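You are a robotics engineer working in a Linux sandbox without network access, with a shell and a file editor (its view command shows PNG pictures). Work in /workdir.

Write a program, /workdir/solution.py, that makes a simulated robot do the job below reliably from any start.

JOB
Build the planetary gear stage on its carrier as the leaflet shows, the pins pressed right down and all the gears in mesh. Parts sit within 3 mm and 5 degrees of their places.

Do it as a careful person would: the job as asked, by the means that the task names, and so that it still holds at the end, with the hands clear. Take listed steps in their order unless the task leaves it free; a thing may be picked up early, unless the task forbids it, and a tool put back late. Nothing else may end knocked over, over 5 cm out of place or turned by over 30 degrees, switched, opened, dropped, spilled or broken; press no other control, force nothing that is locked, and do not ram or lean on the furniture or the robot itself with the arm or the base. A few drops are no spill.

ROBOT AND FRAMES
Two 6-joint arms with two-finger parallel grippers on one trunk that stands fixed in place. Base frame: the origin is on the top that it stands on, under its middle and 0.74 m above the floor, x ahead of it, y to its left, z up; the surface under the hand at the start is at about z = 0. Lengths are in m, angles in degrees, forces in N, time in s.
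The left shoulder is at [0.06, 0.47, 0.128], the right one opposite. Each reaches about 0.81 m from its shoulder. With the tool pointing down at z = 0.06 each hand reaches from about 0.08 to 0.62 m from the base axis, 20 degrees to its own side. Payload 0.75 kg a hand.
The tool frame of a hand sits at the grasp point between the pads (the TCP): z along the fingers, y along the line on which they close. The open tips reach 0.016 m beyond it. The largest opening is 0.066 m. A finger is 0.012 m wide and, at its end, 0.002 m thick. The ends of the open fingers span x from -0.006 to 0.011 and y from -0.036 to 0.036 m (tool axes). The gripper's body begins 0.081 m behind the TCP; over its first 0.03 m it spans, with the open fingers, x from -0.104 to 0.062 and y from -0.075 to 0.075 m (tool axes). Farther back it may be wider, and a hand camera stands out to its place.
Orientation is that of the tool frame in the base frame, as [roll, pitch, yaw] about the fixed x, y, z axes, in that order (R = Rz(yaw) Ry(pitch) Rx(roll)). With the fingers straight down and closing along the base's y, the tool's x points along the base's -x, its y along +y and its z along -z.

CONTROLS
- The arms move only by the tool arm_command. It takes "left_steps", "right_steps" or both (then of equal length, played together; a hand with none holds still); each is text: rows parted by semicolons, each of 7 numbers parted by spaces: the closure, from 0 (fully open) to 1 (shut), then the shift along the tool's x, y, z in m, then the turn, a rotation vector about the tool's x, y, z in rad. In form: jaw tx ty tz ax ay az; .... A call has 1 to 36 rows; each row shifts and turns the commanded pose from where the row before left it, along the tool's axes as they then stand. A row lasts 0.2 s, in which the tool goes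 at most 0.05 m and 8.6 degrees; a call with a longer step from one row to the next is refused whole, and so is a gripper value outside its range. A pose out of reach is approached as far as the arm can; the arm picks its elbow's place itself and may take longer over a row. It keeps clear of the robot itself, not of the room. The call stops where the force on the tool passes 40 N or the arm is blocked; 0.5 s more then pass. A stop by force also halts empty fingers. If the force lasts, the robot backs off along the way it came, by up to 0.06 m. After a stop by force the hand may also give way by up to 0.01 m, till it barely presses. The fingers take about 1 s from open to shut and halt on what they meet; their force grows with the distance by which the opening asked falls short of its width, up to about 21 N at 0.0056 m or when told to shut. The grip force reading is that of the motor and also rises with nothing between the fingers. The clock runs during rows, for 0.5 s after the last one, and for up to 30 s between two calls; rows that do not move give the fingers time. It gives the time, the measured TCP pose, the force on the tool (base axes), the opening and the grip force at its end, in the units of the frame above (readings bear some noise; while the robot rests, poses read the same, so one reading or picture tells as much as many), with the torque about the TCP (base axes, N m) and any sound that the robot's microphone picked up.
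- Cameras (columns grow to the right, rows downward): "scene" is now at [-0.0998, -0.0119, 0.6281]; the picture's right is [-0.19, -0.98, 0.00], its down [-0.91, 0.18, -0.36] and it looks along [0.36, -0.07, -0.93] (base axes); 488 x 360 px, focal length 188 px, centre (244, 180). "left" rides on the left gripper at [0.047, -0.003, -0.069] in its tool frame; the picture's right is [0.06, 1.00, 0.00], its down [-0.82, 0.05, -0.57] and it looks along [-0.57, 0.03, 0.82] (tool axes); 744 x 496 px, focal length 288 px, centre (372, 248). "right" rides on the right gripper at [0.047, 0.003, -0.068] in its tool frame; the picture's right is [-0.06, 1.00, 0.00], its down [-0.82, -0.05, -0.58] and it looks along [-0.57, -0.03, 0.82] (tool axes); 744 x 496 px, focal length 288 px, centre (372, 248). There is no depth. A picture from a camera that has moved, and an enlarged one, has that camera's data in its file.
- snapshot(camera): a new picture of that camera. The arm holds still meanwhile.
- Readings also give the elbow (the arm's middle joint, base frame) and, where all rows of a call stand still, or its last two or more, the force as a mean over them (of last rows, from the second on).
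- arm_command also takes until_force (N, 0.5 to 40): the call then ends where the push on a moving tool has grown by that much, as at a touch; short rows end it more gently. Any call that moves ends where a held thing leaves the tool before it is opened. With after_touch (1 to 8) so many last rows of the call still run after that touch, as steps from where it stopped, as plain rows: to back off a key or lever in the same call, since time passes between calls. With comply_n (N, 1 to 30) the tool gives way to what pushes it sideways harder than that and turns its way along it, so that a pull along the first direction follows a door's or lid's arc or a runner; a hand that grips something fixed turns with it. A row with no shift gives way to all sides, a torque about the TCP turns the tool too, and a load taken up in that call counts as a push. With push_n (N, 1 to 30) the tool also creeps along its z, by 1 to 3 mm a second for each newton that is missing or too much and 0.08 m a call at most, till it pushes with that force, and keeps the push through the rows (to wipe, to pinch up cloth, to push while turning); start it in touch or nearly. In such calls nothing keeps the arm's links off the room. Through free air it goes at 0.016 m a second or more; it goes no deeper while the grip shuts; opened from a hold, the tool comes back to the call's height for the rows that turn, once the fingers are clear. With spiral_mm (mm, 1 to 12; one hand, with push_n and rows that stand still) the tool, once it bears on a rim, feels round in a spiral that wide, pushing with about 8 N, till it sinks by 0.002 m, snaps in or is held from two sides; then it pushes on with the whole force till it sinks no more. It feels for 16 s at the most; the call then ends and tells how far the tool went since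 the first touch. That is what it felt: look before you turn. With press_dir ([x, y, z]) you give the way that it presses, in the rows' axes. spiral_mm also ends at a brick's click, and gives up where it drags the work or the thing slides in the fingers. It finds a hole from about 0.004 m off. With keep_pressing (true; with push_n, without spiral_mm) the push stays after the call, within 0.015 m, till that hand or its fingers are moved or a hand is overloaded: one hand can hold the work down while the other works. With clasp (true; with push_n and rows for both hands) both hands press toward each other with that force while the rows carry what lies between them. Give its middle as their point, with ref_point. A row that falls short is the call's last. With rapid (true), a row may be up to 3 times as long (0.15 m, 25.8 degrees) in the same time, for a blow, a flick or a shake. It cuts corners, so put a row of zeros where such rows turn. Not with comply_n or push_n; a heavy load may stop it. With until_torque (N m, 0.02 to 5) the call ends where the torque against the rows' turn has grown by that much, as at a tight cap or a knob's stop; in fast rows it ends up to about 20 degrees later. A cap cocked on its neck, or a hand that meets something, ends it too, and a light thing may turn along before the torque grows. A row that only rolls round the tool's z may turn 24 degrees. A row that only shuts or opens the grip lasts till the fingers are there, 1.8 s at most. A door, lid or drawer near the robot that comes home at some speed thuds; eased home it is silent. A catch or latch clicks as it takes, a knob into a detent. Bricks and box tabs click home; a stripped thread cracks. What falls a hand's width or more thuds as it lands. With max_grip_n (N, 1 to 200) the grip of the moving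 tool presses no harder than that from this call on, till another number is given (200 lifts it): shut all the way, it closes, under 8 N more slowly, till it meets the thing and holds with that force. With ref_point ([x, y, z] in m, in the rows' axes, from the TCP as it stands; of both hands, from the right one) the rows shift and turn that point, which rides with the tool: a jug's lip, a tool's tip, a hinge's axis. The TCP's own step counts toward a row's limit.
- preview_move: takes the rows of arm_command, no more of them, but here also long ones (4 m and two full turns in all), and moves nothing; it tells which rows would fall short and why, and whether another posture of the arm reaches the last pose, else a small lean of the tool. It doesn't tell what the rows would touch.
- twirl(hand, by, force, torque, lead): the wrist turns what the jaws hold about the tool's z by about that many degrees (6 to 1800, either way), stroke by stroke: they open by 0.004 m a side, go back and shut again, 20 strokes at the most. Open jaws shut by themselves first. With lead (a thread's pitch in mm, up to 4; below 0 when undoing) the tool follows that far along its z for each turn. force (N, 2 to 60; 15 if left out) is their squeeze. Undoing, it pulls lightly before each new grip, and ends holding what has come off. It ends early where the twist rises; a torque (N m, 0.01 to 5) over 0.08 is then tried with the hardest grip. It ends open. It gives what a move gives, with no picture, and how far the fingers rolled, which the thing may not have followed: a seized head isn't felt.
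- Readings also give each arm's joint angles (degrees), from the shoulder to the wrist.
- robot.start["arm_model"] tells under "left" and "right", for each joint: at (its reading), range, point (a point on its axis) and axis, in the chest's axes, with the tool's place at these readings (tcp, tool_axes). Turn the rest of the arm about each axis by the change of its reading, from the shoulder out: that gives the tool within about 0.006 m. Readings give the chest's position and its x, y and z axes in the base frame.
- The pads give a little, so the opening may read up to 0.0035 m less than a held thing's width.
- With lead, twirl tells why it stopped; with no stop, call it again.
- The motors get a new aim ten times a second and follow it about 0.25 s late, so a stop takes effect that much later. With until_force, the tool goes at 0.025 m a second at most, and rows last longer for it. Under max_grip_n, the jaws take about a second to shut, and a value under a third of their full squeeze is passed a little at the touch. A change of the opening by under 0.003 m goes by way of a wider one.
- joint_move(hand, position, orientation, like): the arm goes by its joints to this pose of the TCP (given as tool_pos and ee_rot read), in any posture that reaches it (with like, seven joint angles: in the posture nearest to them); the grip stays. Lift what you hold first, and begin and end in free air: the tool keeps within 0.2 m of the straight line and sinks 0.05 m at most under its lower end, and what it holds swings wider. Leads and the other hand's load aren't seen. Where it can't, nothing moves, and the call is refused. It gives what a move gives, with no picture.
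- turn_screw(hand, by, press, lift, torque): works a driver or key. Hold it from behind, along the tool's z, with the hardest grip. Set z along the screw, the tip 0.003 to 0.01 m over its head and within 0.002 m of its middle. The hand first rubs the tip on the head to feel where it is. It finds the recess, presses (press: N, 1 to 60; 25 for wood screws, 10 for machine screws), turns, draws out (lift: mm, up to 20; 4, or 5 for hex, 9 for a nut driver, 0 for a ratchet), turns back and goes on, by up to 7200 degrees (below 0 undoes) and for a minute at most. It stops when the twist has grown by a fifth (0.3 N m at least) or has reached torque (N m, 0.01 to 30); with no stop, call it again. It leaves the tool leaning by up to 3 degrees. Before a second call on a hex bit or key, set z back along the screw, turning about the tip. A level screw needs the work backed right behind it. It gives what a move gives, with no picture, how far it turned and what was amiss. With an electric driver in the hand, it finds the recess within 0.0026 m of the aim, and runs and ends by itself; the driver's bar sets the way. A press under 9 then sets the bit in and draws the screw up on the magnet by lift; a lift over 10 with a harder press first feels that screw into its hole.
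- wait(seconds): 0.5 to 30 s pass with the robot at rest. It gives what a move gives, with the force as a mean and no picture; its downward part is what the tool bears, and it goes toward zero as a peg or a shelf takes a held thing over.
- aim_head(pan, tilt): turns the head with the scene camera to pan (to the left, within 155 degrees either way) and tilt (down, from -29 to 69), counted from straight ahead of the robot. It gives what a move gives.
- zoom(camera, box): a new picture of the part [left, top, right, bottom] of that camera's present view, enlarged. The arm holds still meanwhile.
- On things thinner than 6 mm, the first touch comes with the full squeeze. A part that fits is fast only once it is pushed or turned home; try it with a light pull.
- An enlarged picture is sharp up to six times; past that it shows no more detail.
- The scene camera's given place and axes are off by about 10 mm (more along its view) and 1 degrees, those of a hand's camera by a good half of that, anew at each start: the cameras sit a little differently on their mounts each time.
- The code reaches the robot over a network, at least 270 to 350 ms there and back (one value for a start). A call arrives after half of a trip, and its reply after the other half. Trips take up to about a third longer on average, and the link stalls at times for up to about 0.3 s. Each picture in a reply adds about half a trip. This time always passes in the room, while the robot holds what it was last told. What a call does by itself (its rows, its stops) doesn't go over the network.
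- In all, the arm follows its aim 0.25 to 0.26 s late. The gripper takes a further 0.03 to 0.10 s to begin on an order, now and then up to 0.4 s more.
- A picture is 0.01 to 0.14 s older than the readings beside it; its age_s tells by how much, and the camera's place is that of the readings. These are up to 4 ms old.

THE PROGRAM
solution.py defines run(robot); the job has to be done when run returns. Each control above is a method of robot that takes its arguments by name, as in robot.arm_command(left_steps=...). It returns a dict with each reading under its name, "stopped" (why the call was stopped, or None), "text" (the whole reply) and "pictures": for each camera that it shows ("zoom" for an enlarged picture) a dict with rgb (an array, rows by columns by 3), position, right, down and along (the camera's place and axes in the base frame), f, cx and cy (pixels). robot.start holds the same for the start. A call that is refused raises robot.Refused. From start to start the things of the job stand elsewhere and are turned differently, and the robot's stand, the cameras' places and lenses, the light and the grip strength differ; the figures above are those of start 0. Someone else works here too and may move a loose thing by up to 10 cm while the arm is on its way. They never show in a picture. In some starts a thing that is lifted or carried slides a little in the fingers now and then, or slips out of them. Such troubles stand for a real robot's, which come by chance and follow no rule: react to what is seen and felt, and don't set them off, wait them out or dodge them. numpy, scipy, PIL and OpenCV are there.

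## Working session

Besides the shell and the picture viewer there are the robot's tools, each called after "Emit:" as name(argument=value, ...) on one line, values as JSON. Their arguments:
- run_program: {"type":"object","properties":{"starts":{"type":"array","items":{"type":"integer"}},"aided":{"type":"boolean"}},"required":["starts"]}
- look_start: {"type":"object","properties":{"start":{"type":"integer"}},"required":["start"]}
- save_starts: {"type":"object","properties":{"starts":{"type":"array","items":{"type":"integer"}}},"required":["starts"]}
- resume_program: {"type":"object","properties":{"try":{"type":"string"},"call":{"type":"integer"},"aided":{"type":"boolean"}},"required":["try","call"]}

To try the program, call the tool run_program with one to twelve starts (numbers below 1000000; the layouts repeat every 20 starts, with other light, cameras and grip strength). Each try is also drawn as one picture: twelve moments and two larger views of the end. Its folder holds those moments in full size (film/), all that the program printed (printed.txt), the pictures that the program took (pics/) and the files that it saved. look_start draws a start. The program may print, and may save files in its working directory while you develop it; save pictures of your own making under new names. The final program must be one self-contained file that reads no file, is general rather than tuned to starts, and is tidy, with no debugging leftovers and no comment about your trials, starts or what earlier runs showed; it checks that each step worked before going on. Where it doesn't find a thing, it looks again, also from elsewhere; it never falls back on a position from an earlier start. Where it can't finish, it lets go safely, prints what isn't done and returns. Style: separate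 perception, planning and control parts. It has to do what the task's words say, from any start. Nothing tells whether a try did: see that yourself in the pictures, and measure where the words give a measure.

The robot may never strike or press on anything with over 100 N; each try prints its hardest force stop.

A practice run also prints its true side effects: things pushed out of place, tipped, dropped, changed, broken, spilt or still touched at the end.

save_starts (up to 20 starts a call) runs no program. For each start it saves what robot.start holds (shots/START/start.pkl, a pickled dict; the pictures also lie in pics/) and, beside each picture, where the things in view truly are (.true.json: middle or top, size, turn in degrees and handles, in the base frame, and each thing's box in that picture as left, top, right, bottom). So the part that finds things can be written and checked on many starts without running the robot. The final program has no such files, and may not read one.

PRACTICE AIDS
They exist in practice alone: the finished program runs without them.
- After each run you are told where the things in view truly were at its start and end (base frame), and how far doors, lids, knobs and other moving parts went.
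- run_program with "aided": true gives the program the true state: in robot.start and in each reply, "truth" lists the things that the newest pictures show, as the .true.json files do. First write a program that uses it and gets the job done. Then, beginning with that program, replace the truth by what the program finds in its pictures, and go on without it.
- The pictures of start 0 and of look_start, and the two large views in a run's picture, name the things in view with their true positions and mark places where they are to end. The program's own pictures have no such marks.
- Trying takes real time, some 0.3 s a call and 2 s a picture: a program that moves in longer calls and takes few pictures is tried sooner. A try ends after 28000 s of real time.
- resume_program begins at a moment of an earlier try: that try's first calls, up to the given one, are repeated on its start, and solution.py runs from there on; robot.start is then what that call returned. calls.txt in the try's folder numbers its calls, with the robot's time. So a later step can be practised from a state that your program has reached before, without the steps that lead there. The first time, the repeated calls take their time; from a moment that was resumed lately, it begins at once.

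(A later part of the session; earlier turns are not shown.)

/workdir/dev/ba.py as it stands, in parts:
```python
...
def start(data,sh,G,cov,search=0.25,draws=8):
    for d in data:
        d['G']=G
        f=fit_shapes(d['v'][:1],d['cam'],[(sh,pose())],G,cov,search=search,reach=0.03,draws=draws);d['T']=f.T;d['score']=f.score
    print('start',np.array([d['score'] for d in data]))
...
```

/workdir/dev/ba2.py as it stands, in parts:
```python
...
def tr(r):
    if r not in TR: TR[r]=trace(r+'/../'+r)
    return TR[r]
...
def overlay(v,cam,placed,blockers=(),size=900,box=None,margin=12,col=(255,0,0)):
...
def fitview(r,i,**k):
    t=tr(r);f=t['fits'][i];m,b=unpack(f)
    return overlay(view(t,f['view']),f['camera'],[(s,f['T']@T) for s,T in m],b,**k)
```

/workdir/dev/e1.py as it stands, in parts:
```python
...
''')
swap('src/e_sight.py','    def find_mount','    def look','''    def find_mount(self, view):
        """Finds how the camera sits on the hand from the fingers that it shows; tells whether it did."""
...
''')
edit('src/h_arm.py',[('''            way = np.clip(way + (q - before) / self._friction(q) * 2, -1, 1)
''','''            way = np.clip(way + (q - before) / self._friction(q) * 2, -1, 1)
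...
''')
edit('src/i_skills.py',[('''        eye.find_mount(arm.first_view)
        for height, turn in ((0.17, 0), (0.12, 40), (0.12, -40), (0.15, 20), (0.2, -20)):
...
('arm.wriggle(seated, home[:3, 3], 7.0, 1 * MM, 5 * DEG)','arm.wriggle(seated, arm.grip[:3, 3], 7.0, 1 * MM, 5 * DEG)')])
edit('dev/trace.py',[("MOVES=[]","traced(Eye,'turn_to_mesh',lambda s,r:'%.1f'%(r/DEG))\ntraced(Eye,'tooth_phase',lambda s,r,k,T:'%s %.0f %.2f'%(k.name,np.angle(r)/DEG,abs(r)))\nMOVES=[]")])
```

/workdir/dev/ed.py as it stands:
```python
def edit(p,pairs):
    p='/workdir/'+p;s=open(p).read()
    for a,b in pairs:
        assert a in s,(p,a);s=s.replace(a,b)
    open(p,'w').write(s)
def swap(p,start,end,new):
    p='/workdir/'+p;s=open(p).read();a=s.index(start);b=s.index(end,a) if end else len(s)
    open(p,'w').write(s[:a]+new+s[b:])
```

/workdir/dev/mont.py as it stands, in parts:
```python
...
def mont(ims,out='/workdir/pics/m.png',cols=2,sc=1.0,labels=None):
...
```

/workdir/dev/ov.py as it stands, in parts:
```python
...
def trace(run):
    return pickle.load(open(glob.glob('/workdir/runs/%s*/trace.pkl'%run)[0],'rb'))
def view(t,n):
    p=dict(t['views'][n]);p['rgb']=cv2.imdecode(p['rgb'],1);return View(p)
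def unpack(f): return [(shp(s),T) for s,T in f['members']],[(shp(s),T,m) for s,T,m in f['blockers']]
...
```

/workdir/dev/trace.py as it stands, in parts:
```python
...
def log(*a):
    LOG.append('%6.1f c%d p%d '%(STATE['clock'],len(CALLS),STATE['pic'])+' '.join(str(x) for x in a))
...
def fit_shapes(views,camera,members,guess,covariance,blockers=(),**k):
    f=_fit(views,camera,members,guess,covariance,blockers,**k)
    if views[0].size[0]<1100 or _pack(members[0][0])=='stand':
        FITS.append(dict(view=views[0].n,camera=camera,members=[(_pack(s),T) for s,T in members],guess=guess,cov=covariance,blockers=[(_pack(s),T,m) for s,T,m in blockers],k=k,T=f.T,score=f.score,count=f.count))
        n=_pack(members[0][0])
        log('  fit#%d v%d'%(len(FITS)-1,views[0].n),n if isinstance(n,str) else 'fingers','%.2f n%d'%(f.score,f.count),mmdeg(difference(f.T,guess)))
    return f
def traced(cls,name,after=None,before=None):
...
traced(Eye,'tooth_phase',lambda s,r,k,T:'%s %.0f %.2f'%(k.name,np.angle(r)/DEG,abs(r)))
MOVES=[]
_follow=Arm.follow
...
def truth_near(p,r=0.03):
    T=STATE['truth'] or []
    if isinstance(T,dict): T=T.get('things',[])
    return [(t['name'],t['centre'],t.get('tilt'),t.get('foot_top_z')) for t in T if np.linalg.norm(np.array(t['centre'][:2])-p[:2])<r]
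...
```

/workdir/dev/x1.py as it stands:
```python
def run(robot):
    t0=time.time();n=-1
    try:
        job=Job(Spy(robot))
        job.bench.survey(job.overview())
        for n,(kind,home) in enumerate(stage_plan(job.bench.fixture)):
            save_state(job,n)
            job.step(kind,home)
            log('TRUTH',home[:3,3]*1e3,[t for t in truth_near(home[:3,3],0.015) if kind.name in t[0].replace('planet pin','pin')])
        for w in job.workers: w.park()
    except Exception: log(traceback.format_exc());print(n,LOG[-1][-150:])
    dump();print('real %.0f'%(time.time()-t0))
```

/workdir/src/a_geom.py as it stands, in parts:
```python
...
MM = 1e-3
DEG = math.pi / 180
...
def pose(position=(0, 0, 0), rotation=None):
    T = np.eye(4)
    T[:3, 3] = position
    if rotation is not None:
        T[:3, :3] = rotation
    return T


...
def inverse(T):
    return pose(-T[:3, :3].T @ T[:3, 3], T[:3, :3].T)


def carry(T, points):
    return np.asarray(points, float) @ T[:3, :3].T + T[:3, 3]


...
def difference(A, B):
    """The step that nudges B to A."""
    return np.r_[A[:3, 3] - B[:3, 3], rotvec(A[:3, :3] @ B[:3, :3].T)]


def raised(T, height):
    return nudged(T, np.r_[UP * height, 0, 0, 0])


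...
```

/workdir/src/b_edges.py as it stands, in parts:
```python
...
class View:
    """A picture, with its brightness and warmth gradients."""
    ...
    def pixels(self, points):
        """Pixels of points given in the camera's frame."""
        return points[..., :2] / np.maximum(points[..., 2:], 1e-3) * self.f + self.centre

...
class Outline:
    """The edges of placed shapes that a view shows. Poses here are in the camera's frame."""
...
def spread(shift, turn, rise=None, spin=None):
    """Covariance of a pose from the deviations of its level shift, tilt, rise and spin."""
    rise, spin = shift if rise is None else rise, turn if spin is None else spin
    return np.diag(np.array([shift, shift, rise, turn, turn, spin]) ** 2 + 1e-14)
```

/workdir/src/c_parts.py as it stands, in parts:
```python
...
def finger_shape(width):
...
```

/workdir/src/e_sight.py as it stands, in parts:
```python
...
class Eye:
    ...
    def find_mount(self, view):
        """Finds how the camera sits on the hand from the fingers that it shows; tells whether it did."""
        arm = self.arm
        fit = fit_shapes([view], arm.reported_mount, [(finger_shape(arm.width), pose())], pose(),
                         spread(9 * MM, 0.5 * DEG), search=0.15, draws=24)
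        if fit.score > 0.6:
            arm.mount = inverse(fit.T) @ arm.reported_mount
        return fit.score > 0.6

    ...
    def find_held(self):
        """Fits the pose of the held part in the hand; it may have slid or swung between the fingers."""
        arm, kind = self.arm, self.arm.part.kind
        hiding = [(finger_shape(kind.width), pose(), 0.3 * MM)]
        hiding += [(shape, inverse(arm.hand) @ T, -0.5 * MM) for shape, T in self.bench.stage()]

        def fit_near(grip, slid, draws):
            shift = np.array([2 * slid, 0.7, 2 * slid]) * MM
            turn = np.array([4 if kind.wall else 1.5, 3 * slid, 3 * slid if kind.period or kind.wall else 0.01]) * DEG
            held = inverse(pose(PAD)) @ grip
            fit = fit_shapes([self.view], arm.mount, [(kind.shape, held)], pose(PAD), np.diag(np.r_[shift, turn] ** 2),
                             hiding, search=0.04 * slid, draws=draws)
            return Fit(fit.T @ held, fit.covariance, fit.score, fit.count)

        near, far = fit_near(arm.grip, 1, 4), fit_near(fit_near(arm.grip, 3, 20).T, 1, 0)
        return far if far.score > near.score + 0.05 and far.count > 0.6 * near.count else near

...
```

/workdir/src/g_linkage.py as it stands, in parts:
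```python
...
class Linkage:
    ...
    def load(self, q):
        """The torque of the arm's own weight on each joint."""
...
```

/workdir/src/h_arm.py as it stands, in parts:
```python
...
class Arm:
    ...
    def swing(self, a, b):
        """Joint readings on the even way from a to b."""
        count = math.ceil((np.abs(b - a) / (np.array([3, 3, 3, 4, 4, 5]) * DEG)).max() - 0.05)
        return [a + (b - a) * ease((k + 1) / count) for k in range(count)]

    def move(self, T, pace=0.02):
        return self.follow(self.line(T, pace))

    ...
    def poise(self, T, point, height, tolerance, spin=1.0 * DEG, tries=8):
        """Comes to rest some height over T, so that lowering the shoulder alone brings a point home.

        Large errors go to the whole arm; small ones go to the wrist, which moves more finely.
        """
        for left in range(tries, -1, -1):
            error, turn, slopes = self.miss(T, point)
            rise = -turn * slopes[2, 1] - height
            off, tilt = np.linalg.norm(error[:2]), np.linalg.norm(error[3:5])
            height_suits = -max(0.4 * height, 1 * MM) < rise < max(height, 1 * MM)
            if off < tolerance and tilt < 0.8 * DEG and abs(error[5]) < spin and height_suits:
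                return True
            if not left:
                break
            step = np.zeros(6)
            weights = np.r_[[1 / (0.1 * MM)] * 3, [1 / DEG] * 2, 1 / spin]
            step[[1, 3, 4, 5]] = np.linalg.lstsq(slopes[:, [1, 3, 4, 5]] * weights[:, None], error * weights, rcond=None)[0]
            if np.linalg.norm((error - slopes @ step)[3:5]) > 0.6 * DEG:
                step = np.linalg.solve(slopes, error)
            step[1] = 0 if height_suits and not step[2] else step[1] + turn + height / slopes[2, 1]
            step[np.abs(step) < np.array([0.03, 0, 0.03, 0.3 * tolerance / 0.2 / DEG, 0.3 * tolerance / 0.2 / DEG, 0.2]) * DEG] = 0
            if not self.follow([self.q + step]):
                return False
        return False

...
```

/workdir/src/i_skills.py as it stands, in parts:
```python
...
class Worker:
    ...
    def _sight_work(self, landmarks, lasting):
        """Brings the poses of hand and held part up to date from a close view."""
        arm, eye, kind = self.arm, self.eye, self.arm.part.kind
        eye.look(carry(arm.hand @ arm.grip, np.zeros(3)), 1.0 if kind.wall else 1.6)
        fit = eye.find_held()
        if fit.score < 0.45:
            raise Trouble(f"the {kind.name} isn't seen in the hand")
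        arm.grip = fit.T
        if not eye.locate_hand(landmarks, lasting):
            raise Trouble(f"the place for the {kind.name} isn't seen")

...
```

Emit:
save_starts(starts=[200,201,202,203,204,205,206,207,208,209,210,211,212,213,214,215,216,217,218,219])

```text
shots/200: start.pkl, pics/000_scene.true.json, pics/000_right.true.json, pics/000_left.true.json
shots/201: start.pkl, pics/000_scene.true.json, pics/000_right.true.json, pics/000_left.true.json
shots/202: start.pkl, pics/000_scene.true.json, pics/000_right.true.json, pics/000_left.true.json
shots/203: start.pkl, pics/000_scene.true.json, pics/000_right.true.json, pics/000_left.true.json
shots/204: start.pkl, pics/000_scene.true.json, pics/000_right.true.json, pics/000_left.true.json
shots/205: start.pkl, pics/000_scene.true.json, pics/000_right.true.json, pics/000_left.true.json
shots/206: start.pkl, pics/000_scene.true.json, pics/000_right.true.json, pics/000_left.true.json
shots/207: start.pkl, pics/000_scene.true.json, pics/000_right.true.json, pics/000_left.true.json
shots/208: start.pkl, pics/000_scene.true.json, pics/000_right.true.json, pics/000_left.true.json
shots/209: start.pkl, pics/000_scene.true.json, pics/000_right.true.json, pics/000_left.true.json
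shots/210: start.pkl, pics/000_scene.true.json, pics/000_right.true.json, pics/000_left.true.json
shots/211: start.pkl, pics/000_scene.true.json, pics/000_right.true.json, pics/000_left.true.json
shots/212: start.pkl, pics/000_scene.true.json, pics/000_right.true.json, pics/000_left.true.json
shots/213: start.pkl, pics/000_scene.true.json, pics/000_right.true.json, pics/000_left.true.json
shots/214: start.pkl, pics/000_scene.true.json, pics/000_right.true.json, pics/000_left.true.json
shots/215: start.pkl, pics/000_scene.true.json, pics/000_right.true.json, pics/000_left.true.json
shots/216: start.pkl, pics/000_scene.true.json, pics/000_right.true.json, pics/000_left.true.json
shots/217: start.pkl, pics/000_scene.true.json, pics/000_right.true.json, pics/000_left.true.json
shots/218: start.pkl, pics/000_scene.true.json, pics/000_right.true.json, pics/000_left.true.json
shots/219: start.pkl, pics/000_scene.true.json, pics/000_right.true.json, pics/000_left.true.json
```

```bash
cd /workdir/dev; cat > t_fing.py <<'E'
from ba2 import *
def tool(r,h): return pose(r[h+'_tool_pos'],Rotation.from_euler('xyz',r[h+'_ee_rot'],degrees=True).as_matrix())
E=[];t0=time.time();ims=[]
for i in list(range(200,220))+list(range(20)):
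    s=pickle.load(open(f'../shots/{i}/start.pkl','rb'))
    for h in('left','right'):
        v=View(s['pictures'][h]);M=inverse(tool(s,h))@v.reported
        sh=finger_shape(s[h+'_gripper_width'])
        f=fit_shapes([v],M,[(sh,pose())],pose(),spread(0.009,0.5*DEG),search=0.15,draws=24)
        E.append(np.r_[difference(f.T,pose())*[1e3,1e3,1e3,57,57,57],f.score,f.count])
        if f.score<0.8: print(i,h,E[-1]);ims.append(overlay(v,M,[(sh,f.T)],size=500,box=(100,100,650,400)))
E=np.array(E);print(E.mean(0),E.std(0),E.min(0),E.max(0),time.time()-t0)
t=tr('013_start6');ims.append(cv2.resize(view(t,t['fits'][79]['view']).rgb,(500,333)))
mont(ims,cols=3)
E
python3 t_fing.py
```

```text
200 left [ -8.43  -4.45   8.99  -0.16  -0.06  -1.38   0.66 132.  ]
3 left [  8.86 -10.45  -8.98   0.58  -0.4   -0.21   0.62 132.  ]
[  0.46  -0.34  -1.5    0.01  -0.06   0.02   0.89 132.  ] [5.68 3.65 6.09 0.34 0.31 0.4  0.05 0.  ] [-12.75 -10.45 -14.    -0.73  -0.92  -1.38   0.62 132.  ] [ 13.53   7.82  14.83   0.88   0.63   0.8    0.94 132.  ] 144.72967529296875
```

View /workdir/pics/m.png

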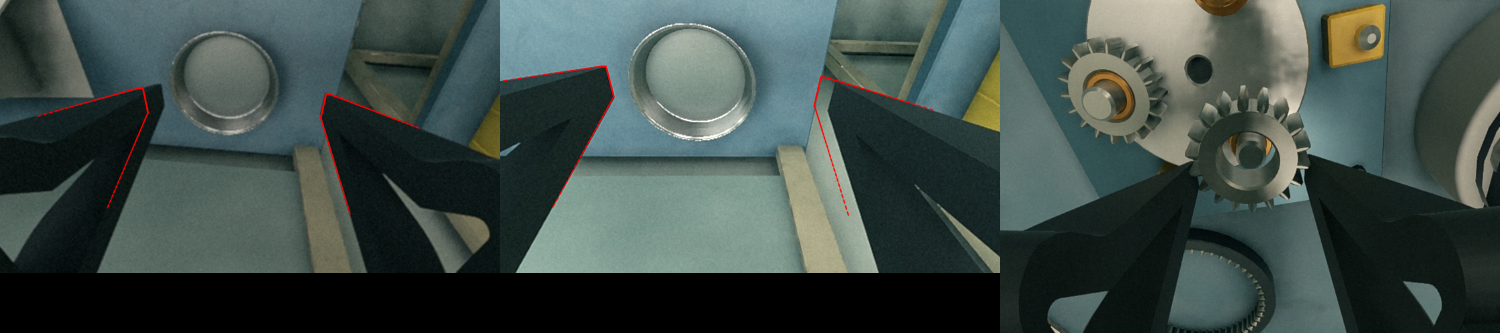

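```bash
cd /workdir/dev; sed -i 's/spread(0.009,0.5\*DEG),search=0.15,draws=24/spread(0.009,0.5*DEG),search=0.15,reach=0.1,draws=12/' t_fing.py; python3 t_fing.py
```

```text
[  0.44  -0.27  -1.44  -0.    -0.05   0.04   0.9  132.  ] [5.8  3.55 6.51 0.33 0.31 0.37 0.03 0.  ] [-12.76  -8.13 -14.51  -0.74  -0.91  -0.74   0.82 132.  ] [ 13.53   7.82  19.19   0.88   0.63   0.79   0.94 132.  ] 84.45099139213562
```

```bash
cd /workdir/dev; cat > e2.py <<'E'
from ed import *
edit('src/e_sight.py',[('''spread(9 * MM, 0.5 * DEG), search=0.15, draws=24)
        if fit.score > 0.6:''','''spread(9 * MM, 0.5 * DEG), search=0.15, reach=0.1, draws=12)
        if fit.score > 0.75:'''),('return fit.score > 0.6','return fit.score > 0.75'),
('hiding = [(finger_shape(kind.width), pose(), 0.3 * MM)]','hiding = [(finger_shape(min(kind.width, arm.width + 2 * MM)), pose(), 0.3 * MM)]')])
edit('src/h_arm.py',[('''        for left in range(tries, -1, -1):
''','''        if tries and np.linalg.norm(difference(T, self.hand)[3:]) > 4 * DEG:
            self.move(raised(T, max(carry(self.hand, point)[2] - carry(T, point)[2], height)), 0.008)
        for left in range(tries, -1, -1):
'''),
('''        count = math.ceil((np.abs(b - a) / (np.array([3, 3, 3, 4, 4, 5]) * DEG)).max() - 0.05)
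''','''        pace = np.array([3, 3, 3, 4, 4, 5]) * DEG * (1 if self.part is None else 0.7)
        count = math.ceil((np.abs(b - a) / pace).max() - 0.05)
''')])
edit('src/i_skills.py',[('if fit.score < 0.45:','if fit.score < 0.4:')])
edit('dev/trace.py',[("MOVES=[]","traced(Job,'recover',lambda s,r:[t for t in truth_near(np.zeros(3),5) if any(k in t[0] for k in('pin','bush','gear','carrier plate'))])\nMOVES=[]")])
E
python3 e2.py; cd ..; python3 dev/build.py dev/trace.py dev/x1.py; python3 -c "import solution"
```

```text
(no output)
```

Emit:
run_program(starts=[120,121,122,3,124,5,127,128,129,130,131,132], aided=true)

```text
start 120: the program ran to its end; ended at 910 s after 394 calls; force stops 0; side effects: none; picture: runs/015_start120/film.png
truly, at the start (base frame, m): flanged bronze bush middle [0.077, 0.088, 0.008], turned -70.0 degrees; planet gear middle [0.039, -0.145, 0.007], turned -62.0 degrees; flanged bronze bush middle [0.029, 0.171, 0.008], turned -88.0 degrees; planet gear middle [0.108, -0.314, 0.007], turned -75.0 degrees; flanged bronze bush middle [-0.023, 0.223, 0.008], turned -67.0 degrees; planet gear middle [-0.022, -0.289, 0.007], turned -106.0 degrees; sun gear shaft middle [0.215, -0.389, 0.036], turned -90.0 degrees; carrier plate middle [0.176, 0.289, 0.01], turned -45.0 degrees; ring gear middle [0.248, 0.102, 0.007], turned -102.0 degrees; steel parts dish middle [0.495, 0.43, 0.021], turned -90.0 degrees; paint brush middle [0.515, -0.51, 0.008], turned -76.0 degrees
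truly, at the end (base frame, m): planet gear middle [0.133, -0.021, 0.035], turned -65.0 degrees; planet gear middle [0.133, -0.078, 0.035], turned -65.0 degrees; planet gear middle [0.183, -0.049, 0.035], turned -144.0 degrees; sun gear shaft middle [0.15, -0.05, 0.046], turned -54.0 degrees; carrier plate middle [0.158, -0.05, 0.053], turned -90.0 degrees; ring gear middle [0.15, -0.049, 0.035], turned -90.0 degrees; planet pin middle [0.133, -0.078, 0.034], turned -60.0 degrees; planet pin middle [0.133, -0.021, 0.034], turned -62.0 degrees; planet pin middle [0.183, -0.05, 0.034], turned -53.0 degrees; steel parts dish middle [0.495, 0.43, 0.021], turned -90.0 degrees; paint brush middle [0.515, -0.51, 0.008], turned -76.0 degrees
Trying again: the planet isn't seen in the hand.
Trying again: the planet doesn't sit in its place.
Trying again: the planet doesn't sit in its place.
real 1429

start 121: the program ran to its end; ended at 801 s after 327 calls; force stops 0; side effects: none; picture: runs/015_start121/film.png
truly, at the start (base frame, m): flanged bronze bush middle [0.014, 0.125, 0.008], turned -90.0 degrees; planet gear middle [0.013, -0.097, 0.007], turned -74.0 degrees; flanged bronze bush middle [-0.035, 0.134, 0.008], turned -53.0 degrees; planet gear middle [0.155, -0.215, 0.007], turned -91.0 degrees; flanged bronze bush middle [0.02, 0.169, 0.008], turned -110.0 degrees; planet gear middle [0.09, -0.25, 0.007], turned -43.0 degrees; sun gear shaft middle [0.215, -0.389, 0.036], turned -90.0 degrees; carrier plate middle [0.219, 0.238, 0.01], turned -95.0 degrees; ring gear middle [0.227, 0.1, 0.007], turned -101.0 degrees; planet pin middle [0.215, -0.251, 0.024], turned -90.0 degrees; planet pin middle [0.215, -0.293, 0.024], turned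 -90.0 degrees; planet pin middle [0.215, -0.335, 0.024], turned -90.0 degrees; gear stage leaflet middle [0.455, 0.001, 0.133], turned -96.0 degrees; paint brush middle [0.515, -0.51, 0.008], turned -76.0 degrees
truly, at the end (base frame, m): planet gear middle [0.134, -0.079, 0.035], turned -71.0 degrees; flanged bronze bush middle [0.133, -0.021, 0.034], turned -23.0 degrees; planet gear middle [0.133, -0.021, 0.035], turned -91.0 degrees; planet gear middle [0.183, -0.051, 0.035], turned -41.0 degrees; sun gear shaft middle [0.15, -0.05, 0.046], turned -41.0 degrees; carrier plate middle [0.158, -0.05, 0.053], turned -90.0 degrees; ring gear middle [0.15, -0.049, 0.035], turned -55.0 degrees; planet pin middle [0.133, -0.079, 0.034], turned -68.0 degrees; planet pin middle [0.133, -0.021, 0.035], turned -60.0 degrees; planet pin middle [0.183, -0.05, 0.034], turned -57.0 degrees; steel parts dish middle [0.495, 0.43, 0.021], turned -90.0 degrees; paint brush middle [0.515, -0.51, 0.008], turned -76.0 degrees
real 1256

start 122: the program ran to its end; ended at 503 s after 213 calls; force stops 0; side effects: planet gear is still touched; picture: runs/015_start122/film.png
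truly, at the start (base frame, m): flanged bronze bush middle [0.024, 0.172, 0.008], turned -128.0 degrees; planet gear middle [0.006, -0.119, 0.007], turned -59.0 degrees; flanged bronze bush middle [-0.023, 0.192, 0.008], turned -84.0 degrees; planet gear middle [0.102, -0.194, 0.007], turned -117.0 degrees; flanged bronze bush middle [0.082, 0.265, 0.008], turned -89.0 degrees; planet gear middle [0.081, -0.312, 0.007], turned -53.0 degrees; sun gear shaft middle [0.215, -0.289, 0.036], turned -90.0 degrees; carrier plate middle [0.262, 0.368, 0.01], turned -98.0 degrees; ring gear middle [0.2, 0.219, 0.007], turned -119.0 degrees; steel parts dish middle [0.495, 0.53, 0.021], turned -90.0 degrees; paint brush middle [0.515, -0.41, 0.008], turned -76.0 degrees; gear stage leaflet middle [0.458, 0.144, 0.133], turned -84.0 degrees
truly, at the end (base frame, m): flanged bronze bush middle [0.133, 0.021, 0.034], turned -114.0 degrees; planet gear middle [0.006, -0.119, 0.007], turned -59.0 degrees; flanged bronze bush middle [0.134, 0.078, 0.034], turned -61.0 degrees; planet gear middle [0.183, 0.05, 0.035], turned -117.0 degrees; flanged bronze bush middle [0.183, 0.05, 0.034], turned -82.0 degrees; planet gear middle [0.134, 0.081, 0.056], turned -36.0 degrees; carrier plate middle [0.262, 0.368, 0.01], turned -98.0 degrees; ring gear middle [0.2, 0.219, 0.007], turned -119.0 degrees; planet pin middle [0.134, 0.021, 0.035], turned -74.0 degrees; planet pin middle [0.133, 0.078, 0.034], turned -63.0 degrees; planet pin middle [0.183, 0.05, 0.034], turned -68.0 degrees; gear stage leaflet middle [0.458, 0.144, 0.133], turned -84.0 degrees; steel parts dish middle [0.495, 0.53, 0.021], turned -90.0 degrees
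Trying again: the planet isn't seen in the hand.
Trying again: the planet isn't seen in the hand.
Trying again: the planet isn't seen in the hand.
Trying again: the planet isn't seen in the hand.
7 ^
  File "solution.py", line 1591, in step
    raise Trouble(f"the {kind.name} couldn't be fitted")
<run_path>.Trouble: the planet couldn't be fitted

real 802

start 3: the program ran to its end; ended at 788 s after 349 calls; force stops 0; side effects: none; picture: runs/015_start3/film.png
truly, at the start (base frame, m): flanged bronze bush middle [0.033, 0.095, 0.008], turned -114.0 degrees; planet gear middle [0.119, -0.218, 0.007], turned -110.0 degrees; flanged bronze bush middle [0.11, 0.072, 0.008], turned -91.0 degrees; planet gear middle [0.11, -0.303, 0.007], turned -95.0 degrees; flanged bronze bush middle [0.008, 0.162, 0.008], turned -117.0 degrees; planet gear middle [0.02, -0.299, 0.007], turned -43.0 degrees; sun gear shaft middle [0.215, -0.389, 0.036], turned -90.0 degrees; carrier plate middle [0.23, 0.341, 0.01], turned -97.0 degrees; ring gear middle [0.221, 0.113, 0.007], turned -93.0 degrees; planet pin middle [0.215, -0.251, 0.024], turned -90.0 degrees; planet pin middle [0.215, -0.293, 0.024], turned -90.0 degrees; planet pin middle [0.215, -0.335, 0.024], turned -90.0 degrees; steel parts dish middle [0.495, 0.43, 0.021], turned -90.0 degrees; gear stage leaflet middle [0.464, -0.139, 0.133], turned -99.0 degrees; paint brush middle [0.515, -0.51, 0.008], turned -76.0 degrees
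truly, at the end (base frame, m): planet gear middle [0.134, -0.079, 0.035], turned -89.0 degrees; planet gear middle [0.183, -0.05, 0.035], turned -92.0 degrees; planet gear middle [0.134, -0.021, 0.035], turned -71.0 degrees; sun gear shaft middle [0.15, -0.05, 0.046], turned -47.0 degrees; carrier plate middle [0.158, -0.05, 0.053], turned -90.0 degrees; ring gear middle [0.151, -0.05, 0.035], turned -49.0 degrees; planet pin middle [0.133, -0.079, 0.034], turned -61.0 degrees; planet pin middle [0.133, -0.021, 0.034], turned -62.0 degrees; planet pin middle [0.183, -0.05, 0.034], turned -54.0 degrees; steel parts dish middle [0.495, 0.43, 0.021], turned -90.0 degrees; paint brush middle [0.515, -0.51, 0.008], turned -76.0 degrees; gear stage leaflet middle [0.464, -0.139, 0.133], turned -99.0 degrees
real 1264

start 124: the program ran to its end; ended at 486 s after 211 calls; force stops 0; side effects: planet gear is still touched; picture: runs/015_start124/film.png
truly, at the start (base frame, m): flanged bronze bush middle [0.001, 0.098, 0.008], turned -115.0 degrees; planet gear middle [0.014, -0.101, 0.007], turned -83.0 degrees; flanged bronze bush middle [0.094, 0.188, 0.008], turned -67.0 degrees; planet gear middle [0.107, -0.226, 0.007], turned -62.0 degrees; flanged bronze bush middle [0.14, 0.273, 0.008], turned -107.0 degrees; planet gear middle [-0.008, -0.26, 0.007], turned -45.0 degrees; sun gear shaft middle [0.215, -0.389, 0.036], turned -90.0 degrees; carrier plate middle [0.314, 0.284, 0.01], turned -57.0 degrees; ring gear middle [0.225, 0.105, 0.007], turned -115.0 degrees; planet pin middle [0.215, -0.251, 0.024], turned -90.0 degrees; planet pin middle [0.215, -0.293, 0.024], turned -90.0 degrees; planet pin middle [0.215, -0.335,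 0.024], turned -90.0 degrees; steel parts dish middle [0.495, 0.43, 0.021], turned -90.0 degrees; gear stage leaflet middle [0.462, -0.118, 0.133], turned -78.0 degrees; paint brush middle [0.515, -0.51, 0.008], turned -76.0 degrees
truly, at the end (base frame, m): flanged bronze bush middle [0.133, -0.078, 0.034], turned -153.0 degrees; planet gear middle [0.014, -0.101, 0.007], turned -83.0 degrees; flanged bronze bush middle [0.133, -0.021, 0.034], turned -67.0 degrees; planet gear middle [0.133, -0.02, 0.054], turned -54.0 degrees; flanged bronze bush middle [0.183, -0.05, 0.034], turned -112.0 degrees; planet gear middle [0.183, -0.05, 0.035], turned -75.0 degrees; sun gear shaft middle [0.215, -0.389, 0.036], turned -90.0 degrees; carrier plate middle [0.314, 0.284, 0.01], turned -57.0 degrees; ring gear middle [0.225, 0.105, 0.007], turned -115.0 degrees; planet pin middle [0.134, -0.078, 0.034], turned -61.0 degrees; planet pin middle [0.133, -0.021, 0.034], turned -61.0 degrees; planet pin middle [0.183, -0.05, 0.035], turned -59.0 degrees; gear stage leaflet middle [0.462, -0.118, 0.133], turned -78.0 degrees; steel parts dish middle [0.495, 0.43, 0.021], turned -90.0 degrees
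Trying again: the planet isn't seen in the hand.
Trying again: the planet isn't seen in the hand.
Trying again: the planet isn't seen in the hand.
Trying again: the planet isn't seen in the hand.
7 ^
  File "solution.py", line 1591, in step
    raise Trouble(f"the {kind.name} couldn't be fitted")
<run_path>.Trouble: the planet couldn't be fitted

real 775

start 5: the program ran to its end; ended at 495 s after 217 calls; force stops 0; side effects: planet gear is still touched; picture: runs/015_start5/film.png
truly, at the start (base frame, m): flanged bronze bush middle [0.044, 0.186, 0.008], turned -124.0 degrees; planet gear middle [0.165, -0.06, 0.007], turned -60.0 degrees; flanged bronze bush middle [-0.026, 0.187, 0.008], turned -103.0 degrees; planet gear middle [0.042, -0.186, 0.007], turned -81.0 degrees; flanged bronze bush middle [0.041, 0.309, 0.008], turned -124.0 degrees; planet gear middle [0.129, -0.314, 0.007], turned -112.0 degrees; sun gear shaft middle [0.215, -0.289, 0.036], turned -90.0 degrees; carrier plate middle [0.188, 0.379, 0.01], turned -99.0 degrees; ring gear middle [0.198, 0.245, 0.007], turned -84.0 degrees; planet pin middle [0.215, -0.151, 0.024], turned -90.0 degrees; planet pin middle [0.215, -0.193, 0.024], turned -90.0 degrees; planet pin middle [0.215, -0.235, 0.024], turned -90.0 degrees; steel parts dish middle [0.495, 0.53, 0.021], turned -90.0 degrees; paint brush middle [0.515, -0.41, 0.008], turned -76.0 degrees
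truly, at the end (base frame, m): flanged bronze bush middle [0.133, 0.079, 0.034], turned -109.0 degrees; planet gear middle [0.165, -0.06, 0.007], turned -60.0 degrees; flanged bronze bush middle [0.133, 0.021, 0.034], turned -79.0 degrees; planet gear middle [0.133, 0.078, 0.076], turned -81.0 degrees; flanged bronze bush middle [0.183, 0.049, 0.034], turned -101.0 degrees; planet gear middle [0.183, 0.049, 0.035], turned -96.0 degrees; carrier plate middle [0.188, 0.379, 0.01], turned -99.0 degrees; ring gear middle [0.198, 0.245, 0.007], turned -84.0 degrees; planet pin middle [0.133, 0.079, 0.034], turned -59.0 degrees; planet pin middle [0.183, 0.049, 0.035], turned -74.0 degrees; gear stage leaflet middle [0.477, 0.027, 0.133], turned -99.0 degrees; steel parts dish middle [0.495, 0.53, 0.021], turned -90.0 degrees
Trying again: the planet isn't seen in the hand.
Trying again: the planet isn't seen in the hand.
Trying again: the planet isn't seen in the hand.
Trying again: the planet isn't seen in the hand.
7 ^
  File "solution.py", line 1591, in step
    raise Trouble(f"the {kind.name} couldn't be fitted")
<run_path>.Trouble: the planet couldn't be fitted

real 782

start 127: the program ran to its end; ended at 764 s after 324 calls; force stops 0; side effects: none; picture: runs/015_start127/film.png
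truly, at the start (base frame, m): flanged bronze bush middle [0.1, 0.144, 0.008], turned -95.0 degrees; planet gear middle [0.135, -0.174, 0.007], turned -86.0 degrees; flanged bronze bush middle [0.023, 0.096, 0.008], turned -66.0 degrees; planet gear middle [0.014, -0.239, 0.007], turned -97.0 degrees; flanged bronze bush middle [0.065, 0.288, 0.008], turned -109.0 degrees; planet gear middle [0.01, -0.318, 0.007], turned -88.0 degrees; sun gear shaft middle [0.215, -0.389, 0.036], turned -90.0 degrees; carrier plate middle [0.218, 0.339, 0.01], turned -47.0 degrees; ring gear middle [0.217, 0.159, 0.007], turned -81.0 degrees; planet pin middle [0.215, -0.293, 0.024], turned -90.0 degrees; planet pin middle [0.215, -0.335, 0.024], turned -90.0 degrees; steel parts dish middle [0.495, 0.43, 0.021], turned -90.0 degrees; paint brush middle [0.515, -0.51, 0.008], turned -76.0 degrees
truly, at the end (base frame, m): planet gear middle [0.133, -0.022, 0.035], turned -81.0 degrees; planet gear middle [0.183, -0.05, 0.035], turned -118.0 degrees; planet gear middle [0.134, -0.079, 0.035], turned -122.0 degrees; sun gear shaft middle [0.15, -0.05, 0.046], turned -34.0 degrees; carrier plate middle [0.159, -0.051, 0.053], turned -90.0 degrees; ring gear middle [0.15, -0.05, 0.035], turned -74.0 degrees; planet pin middle [0.133, -0.079, 0.034], turned -68.0 degrees; planet pin middle [0.134, -0.021, 0.034], turned -46.0 degrees; planet pin middle [0.183, -0.05, 0.034], turned -53.0 degrees; steel parts dish middle [0.495, 0.43, 0.021], turned -90.0 degrees; paint brush middle [0.515, -0.51, 0.008], turned -76.0 degrees
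real 1221

start 128: the program ran to its end; ended at 682 s after 290 calls; force stops 0; side effects: none; picture: runs/015_start128/film.png
truly, at the start (base frame, m): flanged bronze bush middle [0.096, 0.112, 0.008], turned -53.0 degrees; planet gear middle [0.139, -0.232, 0.007], turned -76.0 degrees; flanged bronze bush middle [0.037, 0.19, 0.008], turned -117.0 degrees; planet gear middle [0.059, -0.251, 0.007], turned -54.0 degrees; flanged bronze bush middle [-0.033, 0.237, 0.008], turned -52.0 degrees; planet gear middle [0.127, -0.312, 0.007], turned -79.0 degrees; sun gear shaft middle [0.215, -0.389, 0.036], turned -90.0 degrees; carrier plate middle [0.251, 0.322, 0.01], turned -75.0 degrees; ring gear middle [0.216, 0.133, 0.007], turned -110.0 degrees; planet pin middle [0.215, -0.251, 0.024], turned -90.0 degrees; planet pin middle [0.215, -0.293, 0.024], turned -90.0 degrees; planet pin middle [0.215, -0.335, 0.024], turned -90.0 degrees; steel parts dish middle [0.495, 0.43, 0.021], turned -90.0 degrees; gear stage leaflet middle [0.466, -0.079, 0.133], turned -79.0 degrees; paint brush middle [0.515, -0.51, 0.008], turned -76.0 degrees
truly, at the end (base frame, m): planet gear middle [0.133, -0.078, 0.035], turned -69.0 degrees; flanged bronze bush middle [0.133, -0.021, 0.034], turned -102.0 degrees; planet gear middle [0.183, -0.049, 0.035], turned -67.0 degrees; planet gear middle [0.133, -0.021, 0.035], turned -68.0 degrees; sun gear shaft middle [0.15, -0.05, 0.046], turned -26.0 degrees; carrier plate middle [0.158, -0.05, 0.053], turned -90.0 degrees; ring gear middle [0.15, -0.049, 0.035], turned -63.0 degrees; planet pin middle [0.133, -0.079, 0.034], turned -65.0 degrees; planet pin middle [0.133, -0.021, 0.034], turned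 -60.0 degrees; planet pin middle [0.183, -0.05, 0.034], turned -54.0 degrees; steel parts dish middle [0.495, 0.43, 0.021], turned -90.0 degrees; paint brush middle [0.515, -0.51, 0.008], turned -76.0 degrees
real 1048

start 129: the program ran to its end; ended at 803 s after 334 calls; force stops 0; side effects: none; picture: runs/015_start129/film.png
truly, at the start (base frame, m): flanged bronze bush middle [0.08, 0.224, 0.008], turned -81.0 degrees; planet gear middle [0.229, -0.064, 0.007], turned -97.0 degrees; flanged bronze bush middle [0.018, 0.3, 0.008], turned -105.0 degrees; planet gear middle [0.059, -0.105, 0.007], turned -66.0 degrees; flanged bronze bush middle [-0.041, 0.259, 0.008], turned -121.0 degrees; planet gear middle [0.099, -0.308, 0.007], turned -95.0 degrees; sun gear shaft middle [0.215, -0.289, 0.036], turned -90.0 degrees; carrier plate middle [0.247, 0.436, 0.01], turned -42.0 degrees; ring gear middle [0.195, 0.241, 0.007], turned -107.0 degrees; planet pin middle [0.215, -0.151, 0.024], turned -90.0 degrees; planet pin middle [0.215, -0.193, 0.024], turned -90.0 degrees; planet pin middle [0.215, -0.235, 0.024], turned -90.0 degrees; steel parts dish middle [0.495, 0.53, 0.021], turned -90.0 degrees; gear stage leaflet middle [0.456, 0.087, 0.133], turned -92.0 degrees; paint brush middle [0.515, -0.41, 0.008], turned -76.0 degrees
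truly, at the end (base frame, m): planet gear middle [0.133, 0.022, 0.035], turned -78.0 degrees; planet gear middle [0.134, 0.079, 0.035], turned -115.0 degrees; planet gear middle [0.183, 0.05, 0.035], turned -94.0 degrees; sun gear shaft middle [0.15, 0.05, 0.046], turned -65.0 degrees; carrier plate middle [0.158, 0.05, 0.053], turned -90.0 degrees; ring gear middle [0.15, 0.051, 0.035], turned -73.0 degrees; planet pin middle [0.133, 0.021, 0.034], turned -71.0 degrees; planet pin middle [0.133, 0.079, 0.034], turned -120.0 degrees; planet pin middle [0.183, 0.05, 0.034], turned -75.0 degrees; steel parts dish middle [0.495, 0.53, 0.021], turned -90.0 degrees; paint brush middle [0.515, -0.41, 0.008], turned -76.0 degrees
Trying again: the planet doesn't sit in its place.
real 1267

start 130: the program ran to its end; ended at 715 s after 309 calls; force stops 0; side effects: none; picture: runs/015_start130/film.png
truly, at the start (base frame, m): flanged bronze bush middle [0.012, 0.096, 0.008], turned -105.0 degrees; planet gear middle [-0.007, -0.158, 0.007], turned -82.0 degrees; flanged bronze bush middle [0.032, 0.23, 0.008], turned -93.0 degrees; planet gear middle [0.123, -0.169, 0.007], turned -47.0 degrees; flanged bronze bush middle [0.02, 0.325, 0.008], turned -79.0 degrees; planet gear middle [0.052, -0.214, 0.007], turned -90.0 degrees; sun gear shaft middle [0.215, -0.339, 0.036], turned -90.0 degrees; carrier plate middle [0.24, 0.309, 0.01], turned -31.0 degrees; ring gear middle [0.173, 0.172, 0.007], turned -97.0 degrees; planet pin middle [0.215, -0.201, 0.024], turned -90.0 degrees; planet pin middle [0.215, -0.243, 0.024], turned -90.0 degrees; planet pin middle [0.215, -0.285, 0.024], turned -90.0 degrees; steel parts dish middle [0.495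, 0.48, 0.021], turned -90.0 degrees; paint brush middle [0.515, -0.46, 0.008], turned -76.0 degrees; gear stage leaflet middle [0.434, -0.102, 0.133], turned -88.0 degrees
truly, at the end (base frame, m): planet gear middle [0.134, -0.029, 0.035], turned -107.0 degrees; planet gear middle [0.134, 0.029, 0.035], turned -48.0 degrees; flanged bronze bush middle [0.134, 0.029, 0.034], turned -74.0 degrees; planet gear middle [0.183, 0.0, 0.035], turned -106.0 degrees; sun gear shaft middle [0.15, 0.0, 0.046], turned -52.0 degrees; carrier plate middle [0.159, 0.0, 0.053], turned -90.0 degrees; ring gear middle [0.151, 0.0, 0.035], turned -84.0 degrees; planet pin middle [0.133, -0.029, 0.034], turned -64.0 degrees; planet pin middle [0.134, 0.029, 0.034], turned -60.0 degrees; planet pin middle [0.183, 0.0, 0.034], turned -68.0 degrees; steel parts dish middle [0.495, 0.48, 0.021], turned -90.0 degrees; paint brush middle [0.515, -0.46, 0.008], turned -76.0 degrees
real 1128

start 131: the program ran to its end; ended at 822 s after 357 calls; force stops 0; side effects: none; picture: runs/015_start131/film.png
truly, at the start (base frame, m): flanged bronze bush middle [0.024, 0.218, 0.008], turned -86.0 degrees; planet gear middle [0.033, -0.086, 0.007], turned -70.0 degrees; flanged bronze bush middle [0.076, 0.179, 0.008], turned -121.0 degrees; planet gear middle [0.125, -0.192, 0.007], turned -96.0 degrees; flanged bronze bush middle [0.07, 0.296, 0.008], turned -72.0 degrees; planet gear middle [0.127, -0.316, 0.007], turned -75.0 degrees; sun gear shaft middle [0.215, -0.289, 0.036], turned -90.0 degrees; carrier plate middle [0.24, 0.394, 0.01], turned -83.0 degrees; ring gear middle [0.234, 0.21, 0.007], turned -70.0 degrees; planet pin middle [0.215, -0.151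, 0.024], turned -90.0 degrees; planet pin middle [0.215, -0.193, 0.024], turned -90.0 degrees; planet pin middle [0.215, -0.235, 0.024], turned -90.0 degrees; gear stage leaflet middle [0.431, 0.149, 0.133], turned -91.0 degrees; paint brush middle [0.515, -0.41, 0.008], turned -76.0 degrees
truly, at the end (base frame, m): flanged bronze bush middle [0.133, 0.078, 0.034], turned -74.0 degrees; planet gear middle [0.133, 0.021, 0.035], turned 42.0 degrees; planet gear middle [0.133, 0.079, 0.035], turned -57.0 degrees; planet gear middle [0.183, 0.05, 0.035], turned -56.0 degrees; sun gear shaft middle [0.15, 0.05, 0.046], turned -64.0 degrees; carrier plate middle [0.158, 0.05, 0.053], turned -90.0 degrees; ring gear middle [0.15, 0.05, 0.035], turned -66.0 degrees; planet pin middle [0.133, 0.021, 0.035], turned -74.0 degrees; planet pin middle [0.133, 0.079, 0.034], turned -34.0 degrees; planet pin middle [0.183, 0.05, 0.034], turned -69.0 degrees; steel parts dish middle [0.495, 0.53, 0.021], turned -90.0 degrees; paint brush middle [0.515, -0.41, 0.008], turned -76.0 degrees; gear stage leaflet middle [0.431, 0.149, 0.133], turned -91.0 degrees
real 1313

start 132: the program ran to its end; ended at 867 s after 382 calls; force stops 0; side effects: none; picture: runs/015_start132/film.png
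truly, at the start (base frame, m): flanged bronze bush middle [0.117, 0.08, 0.008], turned -104.0 degrees; planet gear middle [-0.019, -0.151, 0.007], turned -71.0 degrees; flanged bronze bush middle [0.108, 0.226, 0.008], turned -64.0 degrees; planet gear middle [0.115, -0.283, 0.007], turned -109.0 degrees; flanged bronze bush middle [0.073, 0.292, 0.008], turned -93.0 degrees; planet gear middle [-0.007, -0.28, 0.007], turned -99.0 degrees; sun gear shaft middle [0.215, -0.389, 0.036], turned -90.0 degrees; carrier plate middle [0.191, 0.33, 0.01], turned -33.0 degrees; ring gear middle [0.221, 0.146, 0.007], turned -84.0 degrees; planet pin middle [0.215, -0.251, 0.024], turned -90.0 degrees; planet pin middle [0.215, -0.293, 0.024], turned -90.0 degrees; planet pin middle [0.215, -0.335, 0.024], turned -90.0 degrees; steel parts dish middle [0.495, 0.43, 0.021], turned -90.0 degrees; paint brush middle [0.515, -0.51, 0.008], turned -76.0 degrees
truly, at the end (base frame, m): planet gear middle [0.133, -0.078, 0.035], turned -89.0 degrees; planet gear middle [0.183, -0.049, 0.035], turned -109.0 degrees; planet gear middle [0.133, -0.021, 0.035], turned -128.0 degrees; sun gear shaft middle [0.15, -0.05, 0.046], turned -49.0 degrees; carrier plate middle [0.158, -0.05, 0.053], turned -90.0 degrees; ring gear middle [0.15, -0.05, 0.035], turned -42.0 degrees; planet pin middle [0.133, -0.078, 0.034], turned -62.0 degrees; planet pin middle [0.133, -0.021, 0.034], turned -61.0 degrees; planet pin middle [0.183, -0.05, 0.034], turned -60.0 degrees; steel parts dish middle [0.495, 0.43, 0.021], turned -90.0 degrees; paint brush middle [0.515, -0.51, 0.008], turned -76.0 degrees
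Trying again: the left arm was stopped on its way.
Trying again: the plate isn't where it was.
real 1374
```

```bash
cd /workdir/runs; cat > ../dev/lg.sh <<'E'
#!/bin/bash
# lg.sh run pattern before after
grep -m${5:-1} -B$3 -A$4 -E "$2" /workdir/runs/$1/log.txt | sed 's/array//g; s/  */ /g; s/[()]//g' | cut -c1-${W:-150}
E
chmod +x ../dev/lg.sh; for r in 122 5; do ../dev/lg.sh 015_start$r "isn't seen" 14 0; echo; done; for r in 015_*; do echo $r $(grep -E "TRUTH.*planet pin" $r/log.txt | sed 's/.*\], \([0-9]*\), \[\(.*\), .*/\1deg \2/') snaps $(grep -c "heard: snap" $r/log.txt) press $(grep -c " press " $r/log.txt) heard: $(grep -o "heard: [a-z ,]*" $r/log.txt | sort | uniq -c| tr '\n' ' '); done
```

```text
 446.6 c191 p52 CKPT 7 call 191
 446.6 c191 p52 install 'planet', [133.31, 78.27, 28. ]
 446.6 c191 p52 pick 'right', 'planet', [ 80.68, -311.05, 0. ], 'tilt 0'
 450.7 c192 p52 set_fingers -> 58.5 -> 58.6
 458.1 c193 p52 travel -> 'right', [-1.68, 1.18, 0.71, 0.31, 0.3 , 0.03], 'q', [ 83., -31., 148., 0., 63., 5.]
 458.1 c194 p53 fit#115 v49 planet 0.72 n127 [ 0.38 -0.84 -2.21 -0.05 0.06 -0. ]
 461.1 c196 p54 fit#116 v50 planet 0.73 n125 [ 0.62 -0.43 0.21 -0.01 -0.14 0. ]
 463.3 c197 p54 poise -> True, [-0.15, 0.61, -0. , 0.23, 0. , -0.15], 'h 0.5', {'tries': 4}
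 465.3 c198 p54 set_fingers -> 0.0 -> 38.6
 467.4 c199 p54 pick -> [-0.16 0. 0.52 -0.04 -0.04 0.15]
 479.8 c201 p54 travel -> 'right', [ 1.84, -0.47, 0.03, -0.28, -0.32, 0.06], 'q', [ 83., 46., 46., -1., 88., -11.]
 479.8 c202 p55 fit#117 v51 planet 0.38 n125 [ 0.11 -0.02 -0.2 -0.06 -0.68 0. ]
 479.8 c202 p55 fit#118 v51 planet 0.38 n125 [ 0.1 -0.02 -0.19 -0.07 -0.7 -0. ]
 479.8 c202 p55 fit#119 v51 planet 0.38 n125 [-0.02 -0. 0.02 -0.01 0.02 -0. ]
 479.8 c202 p55 _sight_work TROUBLE the planet isn't seen in the hand

 451.4 c200 p56 CKPT 7 call 200
 451.4 c200 p56 install 'planet', [133.06, 78.99, 28. ]
 451.4 c200 p56 pick 'right', 'planet', [ 41.85, -185.52, 0. ], 'tilt 0'
 454.8 c201 p56 set_fingers -> 58.5 -> 58.0
 460.6 c202 p56 travel -> 'right', [-1.21, 0.55, 0.9 , 0.12, 0.06, -0.2 ], 'q', [ 96., -6., 126., 0., 57., -2.]
 460.6 c203 p57 fit#131 v53 planet 0.72 n128 [-1.17 1.2 0.1 -0.1 0.04 -0. ]
 463.9 c205 p58 fit#132 v54 planet 0.64 n126 [-0.09 -0.01 0.12 0.18 -0.29 -0. ]
 466.1 c206 p58 poise -> True, [ 0.62, 0.63, -0. , 0.35, -0.11, 0.05], 'h 0.2', {'tries': 4}
 467.8 c207 p58 set_fingers -> 0.0 -> 38.1
 469.8 c208 p58 pick -> [-0.49 0. 0.22 0.16 -0.29 -0.05]
 481.4 c210 p58 travel -> 'right', [-3.37, 0.25, -1.03, -0.18, 0.14, 0.18], 'q', [ 84., 45., 48., 1., 84., -14.]
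 481.4 c211 p59 fit#133 v55 planet 0.34 n126 [ 0.2 -0. -0.31 -0.12 -0.15 0. ]
 481.4 c211 p59 fit#134 v55 planet 0.34 n126 [ 0.2 -0. -0.31 -0.12 -0.14 0. ]
 481.4 c211 p59 fit#135 v55 planet 0.34 n126 [ 0. 0. -0.01 -0.01 0.01 0. ]
 481.4 c211 p59 _sight_work TROUBLE the planet isn't seen in the hand

015_start120 2deg 0.014 2deg 0.014 0deg 0.014 snaps 3 press 0 heard: 3 heard: snap
015_start121 1deg 0.014 2deg 0.014 0deg 0.014 snaps 3 press 0 heard: 3 heard: snap
015_start122 1deg 0.014 2deg 0.014 0deg 0.014 snaps 3 press 0 heard: 3 heard: snap
015_start124 1deg 0.015 1deg 0.014 1deg 0.014 snaps 3 press 0 heard: 3 heard: snap
015_start127 1deg 0.014 2deg 0.014 1deg 0.014 snaps 3 press 0 heard: 3 heard: snap
015_start128 2deg 0.014 1deg 0.014 2deg 0.014 snaps 3 press 0 heard: 3 heard: snap
015_start129 0deg 0.014 1deg 0.014 1deg 0.014 snaps 3 press 0 heard: 3 heard: snap
015_start130 2deg 0.014 2deg 0.014 2deg 0.014 snaps 3 press 0 heard: 3 heard: snap
015_start131 2deg 0.014 2deg 0.014 2deg 0.015 snaps 3 press 0 heard: 3 heard: snap
015_start132 0deg 0.014 1deg 0.014 1deg 0.014 snaps 3 press 0 heard: 3 heard: snap
015_start3 2deg 0.014 1deg 0.014 0deg 0.014 snaps 3 press 0 heard: 3 heard: snap
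015_start5 2deg 0.014 2deg 0.014 0deg 0.014 snaps 3 press 0 heard: 3 heard: snap
```

```bash
cd /workdir/dev; cat > q2.py <<'E'
from ba2 import *
ims=[]
for r,i in(('015_start122',117),('015_start5',133)):
    t=tr(r);f=t['fits'][i];m,b=unpack(f);o=Outline(view(t,f['view']),[(s,inverse(f['camera'])@f['T']@T) for s,T in m])
    c=o.pixels.mean(0).astype(int);box=(c[0]-130,max(c[1]-120,0),c[0]+130,c[1]+120)
    ims+=[fitview(r,i,size=520,box=box)]
t=tr('015_start124');i=[k for k,f in enumerate(t['fits']) if f['members'][0][0]=='planet'][-1];ims+=[fitview('015_start124',i,size=520,margin=40)]
mont(ims,cols=3)
E
python3 q2.py; cd ../runs; python3 - <<'E'
import re,glob,collections,numpy as np
S=collections.defaultdict(list)
for f in glob.glob('015_*/log.txt'):
    L=open(f).read().split('\n')
    for a,b in zip(L,L[1:]):
        m=re.search(r'fit#\d+ v\d+ (\w+) ([\d.]+) n(\d+)',a)
        if m:
            ctx='held' if m[1] not in('fixture','rack','stand','fingers') and m[1] in b and 'fit#' in b else 'insp' if 'inspect' in b else ''
            S[m[1],ctx].append((float(m[2]),int(m[3])))
for k,v in sorted(S.items()): v=np.array(v);print(k,len(v),np.percentile(v[:,0],[0,3,10,50,90]).round(2),np.percentile(v[:,1],[0,10,50]))
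E
```

```text
('bush', '') 128 [0.58 0.59 0.61 0.68 0.77] [131.  136.  138.5]
('bush', 'held') 220 [0.58 0.59 0.61 0.68 0.77] [131. 135. 138.]
('bush', 'insp') 36 [0.65 0.66 0.67 0.73 0.74] [105.  108.  117.5]
('fingers', '') 24 [0.83 0.83 0.85 0.9  0.92] [132. 132. 132.]
('fixture', '') 565 [0.31 0.51 0.55 0.64 0.73] [151. 242. 397.]
('pin', '') 159 [0.53 0.58 0.6  0.68 0.75] [60. 62. 78.]
('pin', 'held') 174 [0.33 0.63 0.66 0.71 0.76] [77. 78. 79.]
('pin', 'insp') 36 [0.58 0.6  0.64 0.7  0.76] [60. 60. 60.]
('planet', '') 152 [0.34 0.36 0.41 0.6  0.7 ] [ 75. 124. 125.]
('planet', 'held') 259 [0.34 0.36 0.4  0.6  0.69] [119. 124. 125.]
('planet', 'insp') 33 [0.35 0.4  0.48 0.6  0.75] [72.  77.2 81. ]
('plate', '') 39 [0.03 0.46 0.48 0.52 0.66] [152. 158. 206.]
('plate', 'held') 66 [0.46 0.47 0.48 0.51 0.68] [152.  157.5 206.5]
('plate', 'insp') 9 [0.59 0.6  0.61 0.65 0.69] [203.  206.2 222. ]
('rack', '') 90 [0.61 0.62 0.64 0.69 0.73] [129. 136. 165.]
('ring', '') 36 [0.55 0.55 0.56 0.62 0.66] [48.  51.5 69.5]
('ring', 'held') 63 [0.56 0.56 0.57 0.62 0.66] [48. 52. 76.]
('ring', 'insp') 9 [0.47 0.48 0.5  0.56 0.59] [ 90.  101.2 109. ]
('stand', '') 17 [0.88 0.88 0.88 0.89 0.89] [116. 116. 116.]
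('sun', '') 39 [0.52 0.54 0.59 0.66 0.7 ] [81.  82.8 86. ]
('sun', 'held') 42 [0.57 0.57 0.6  0.67 0.7 ] [81. 82. 84.]
('sun', 'insp') 9 [0.68 0.68 0.69 0.75 0.78] [100. 100. 100.]
```

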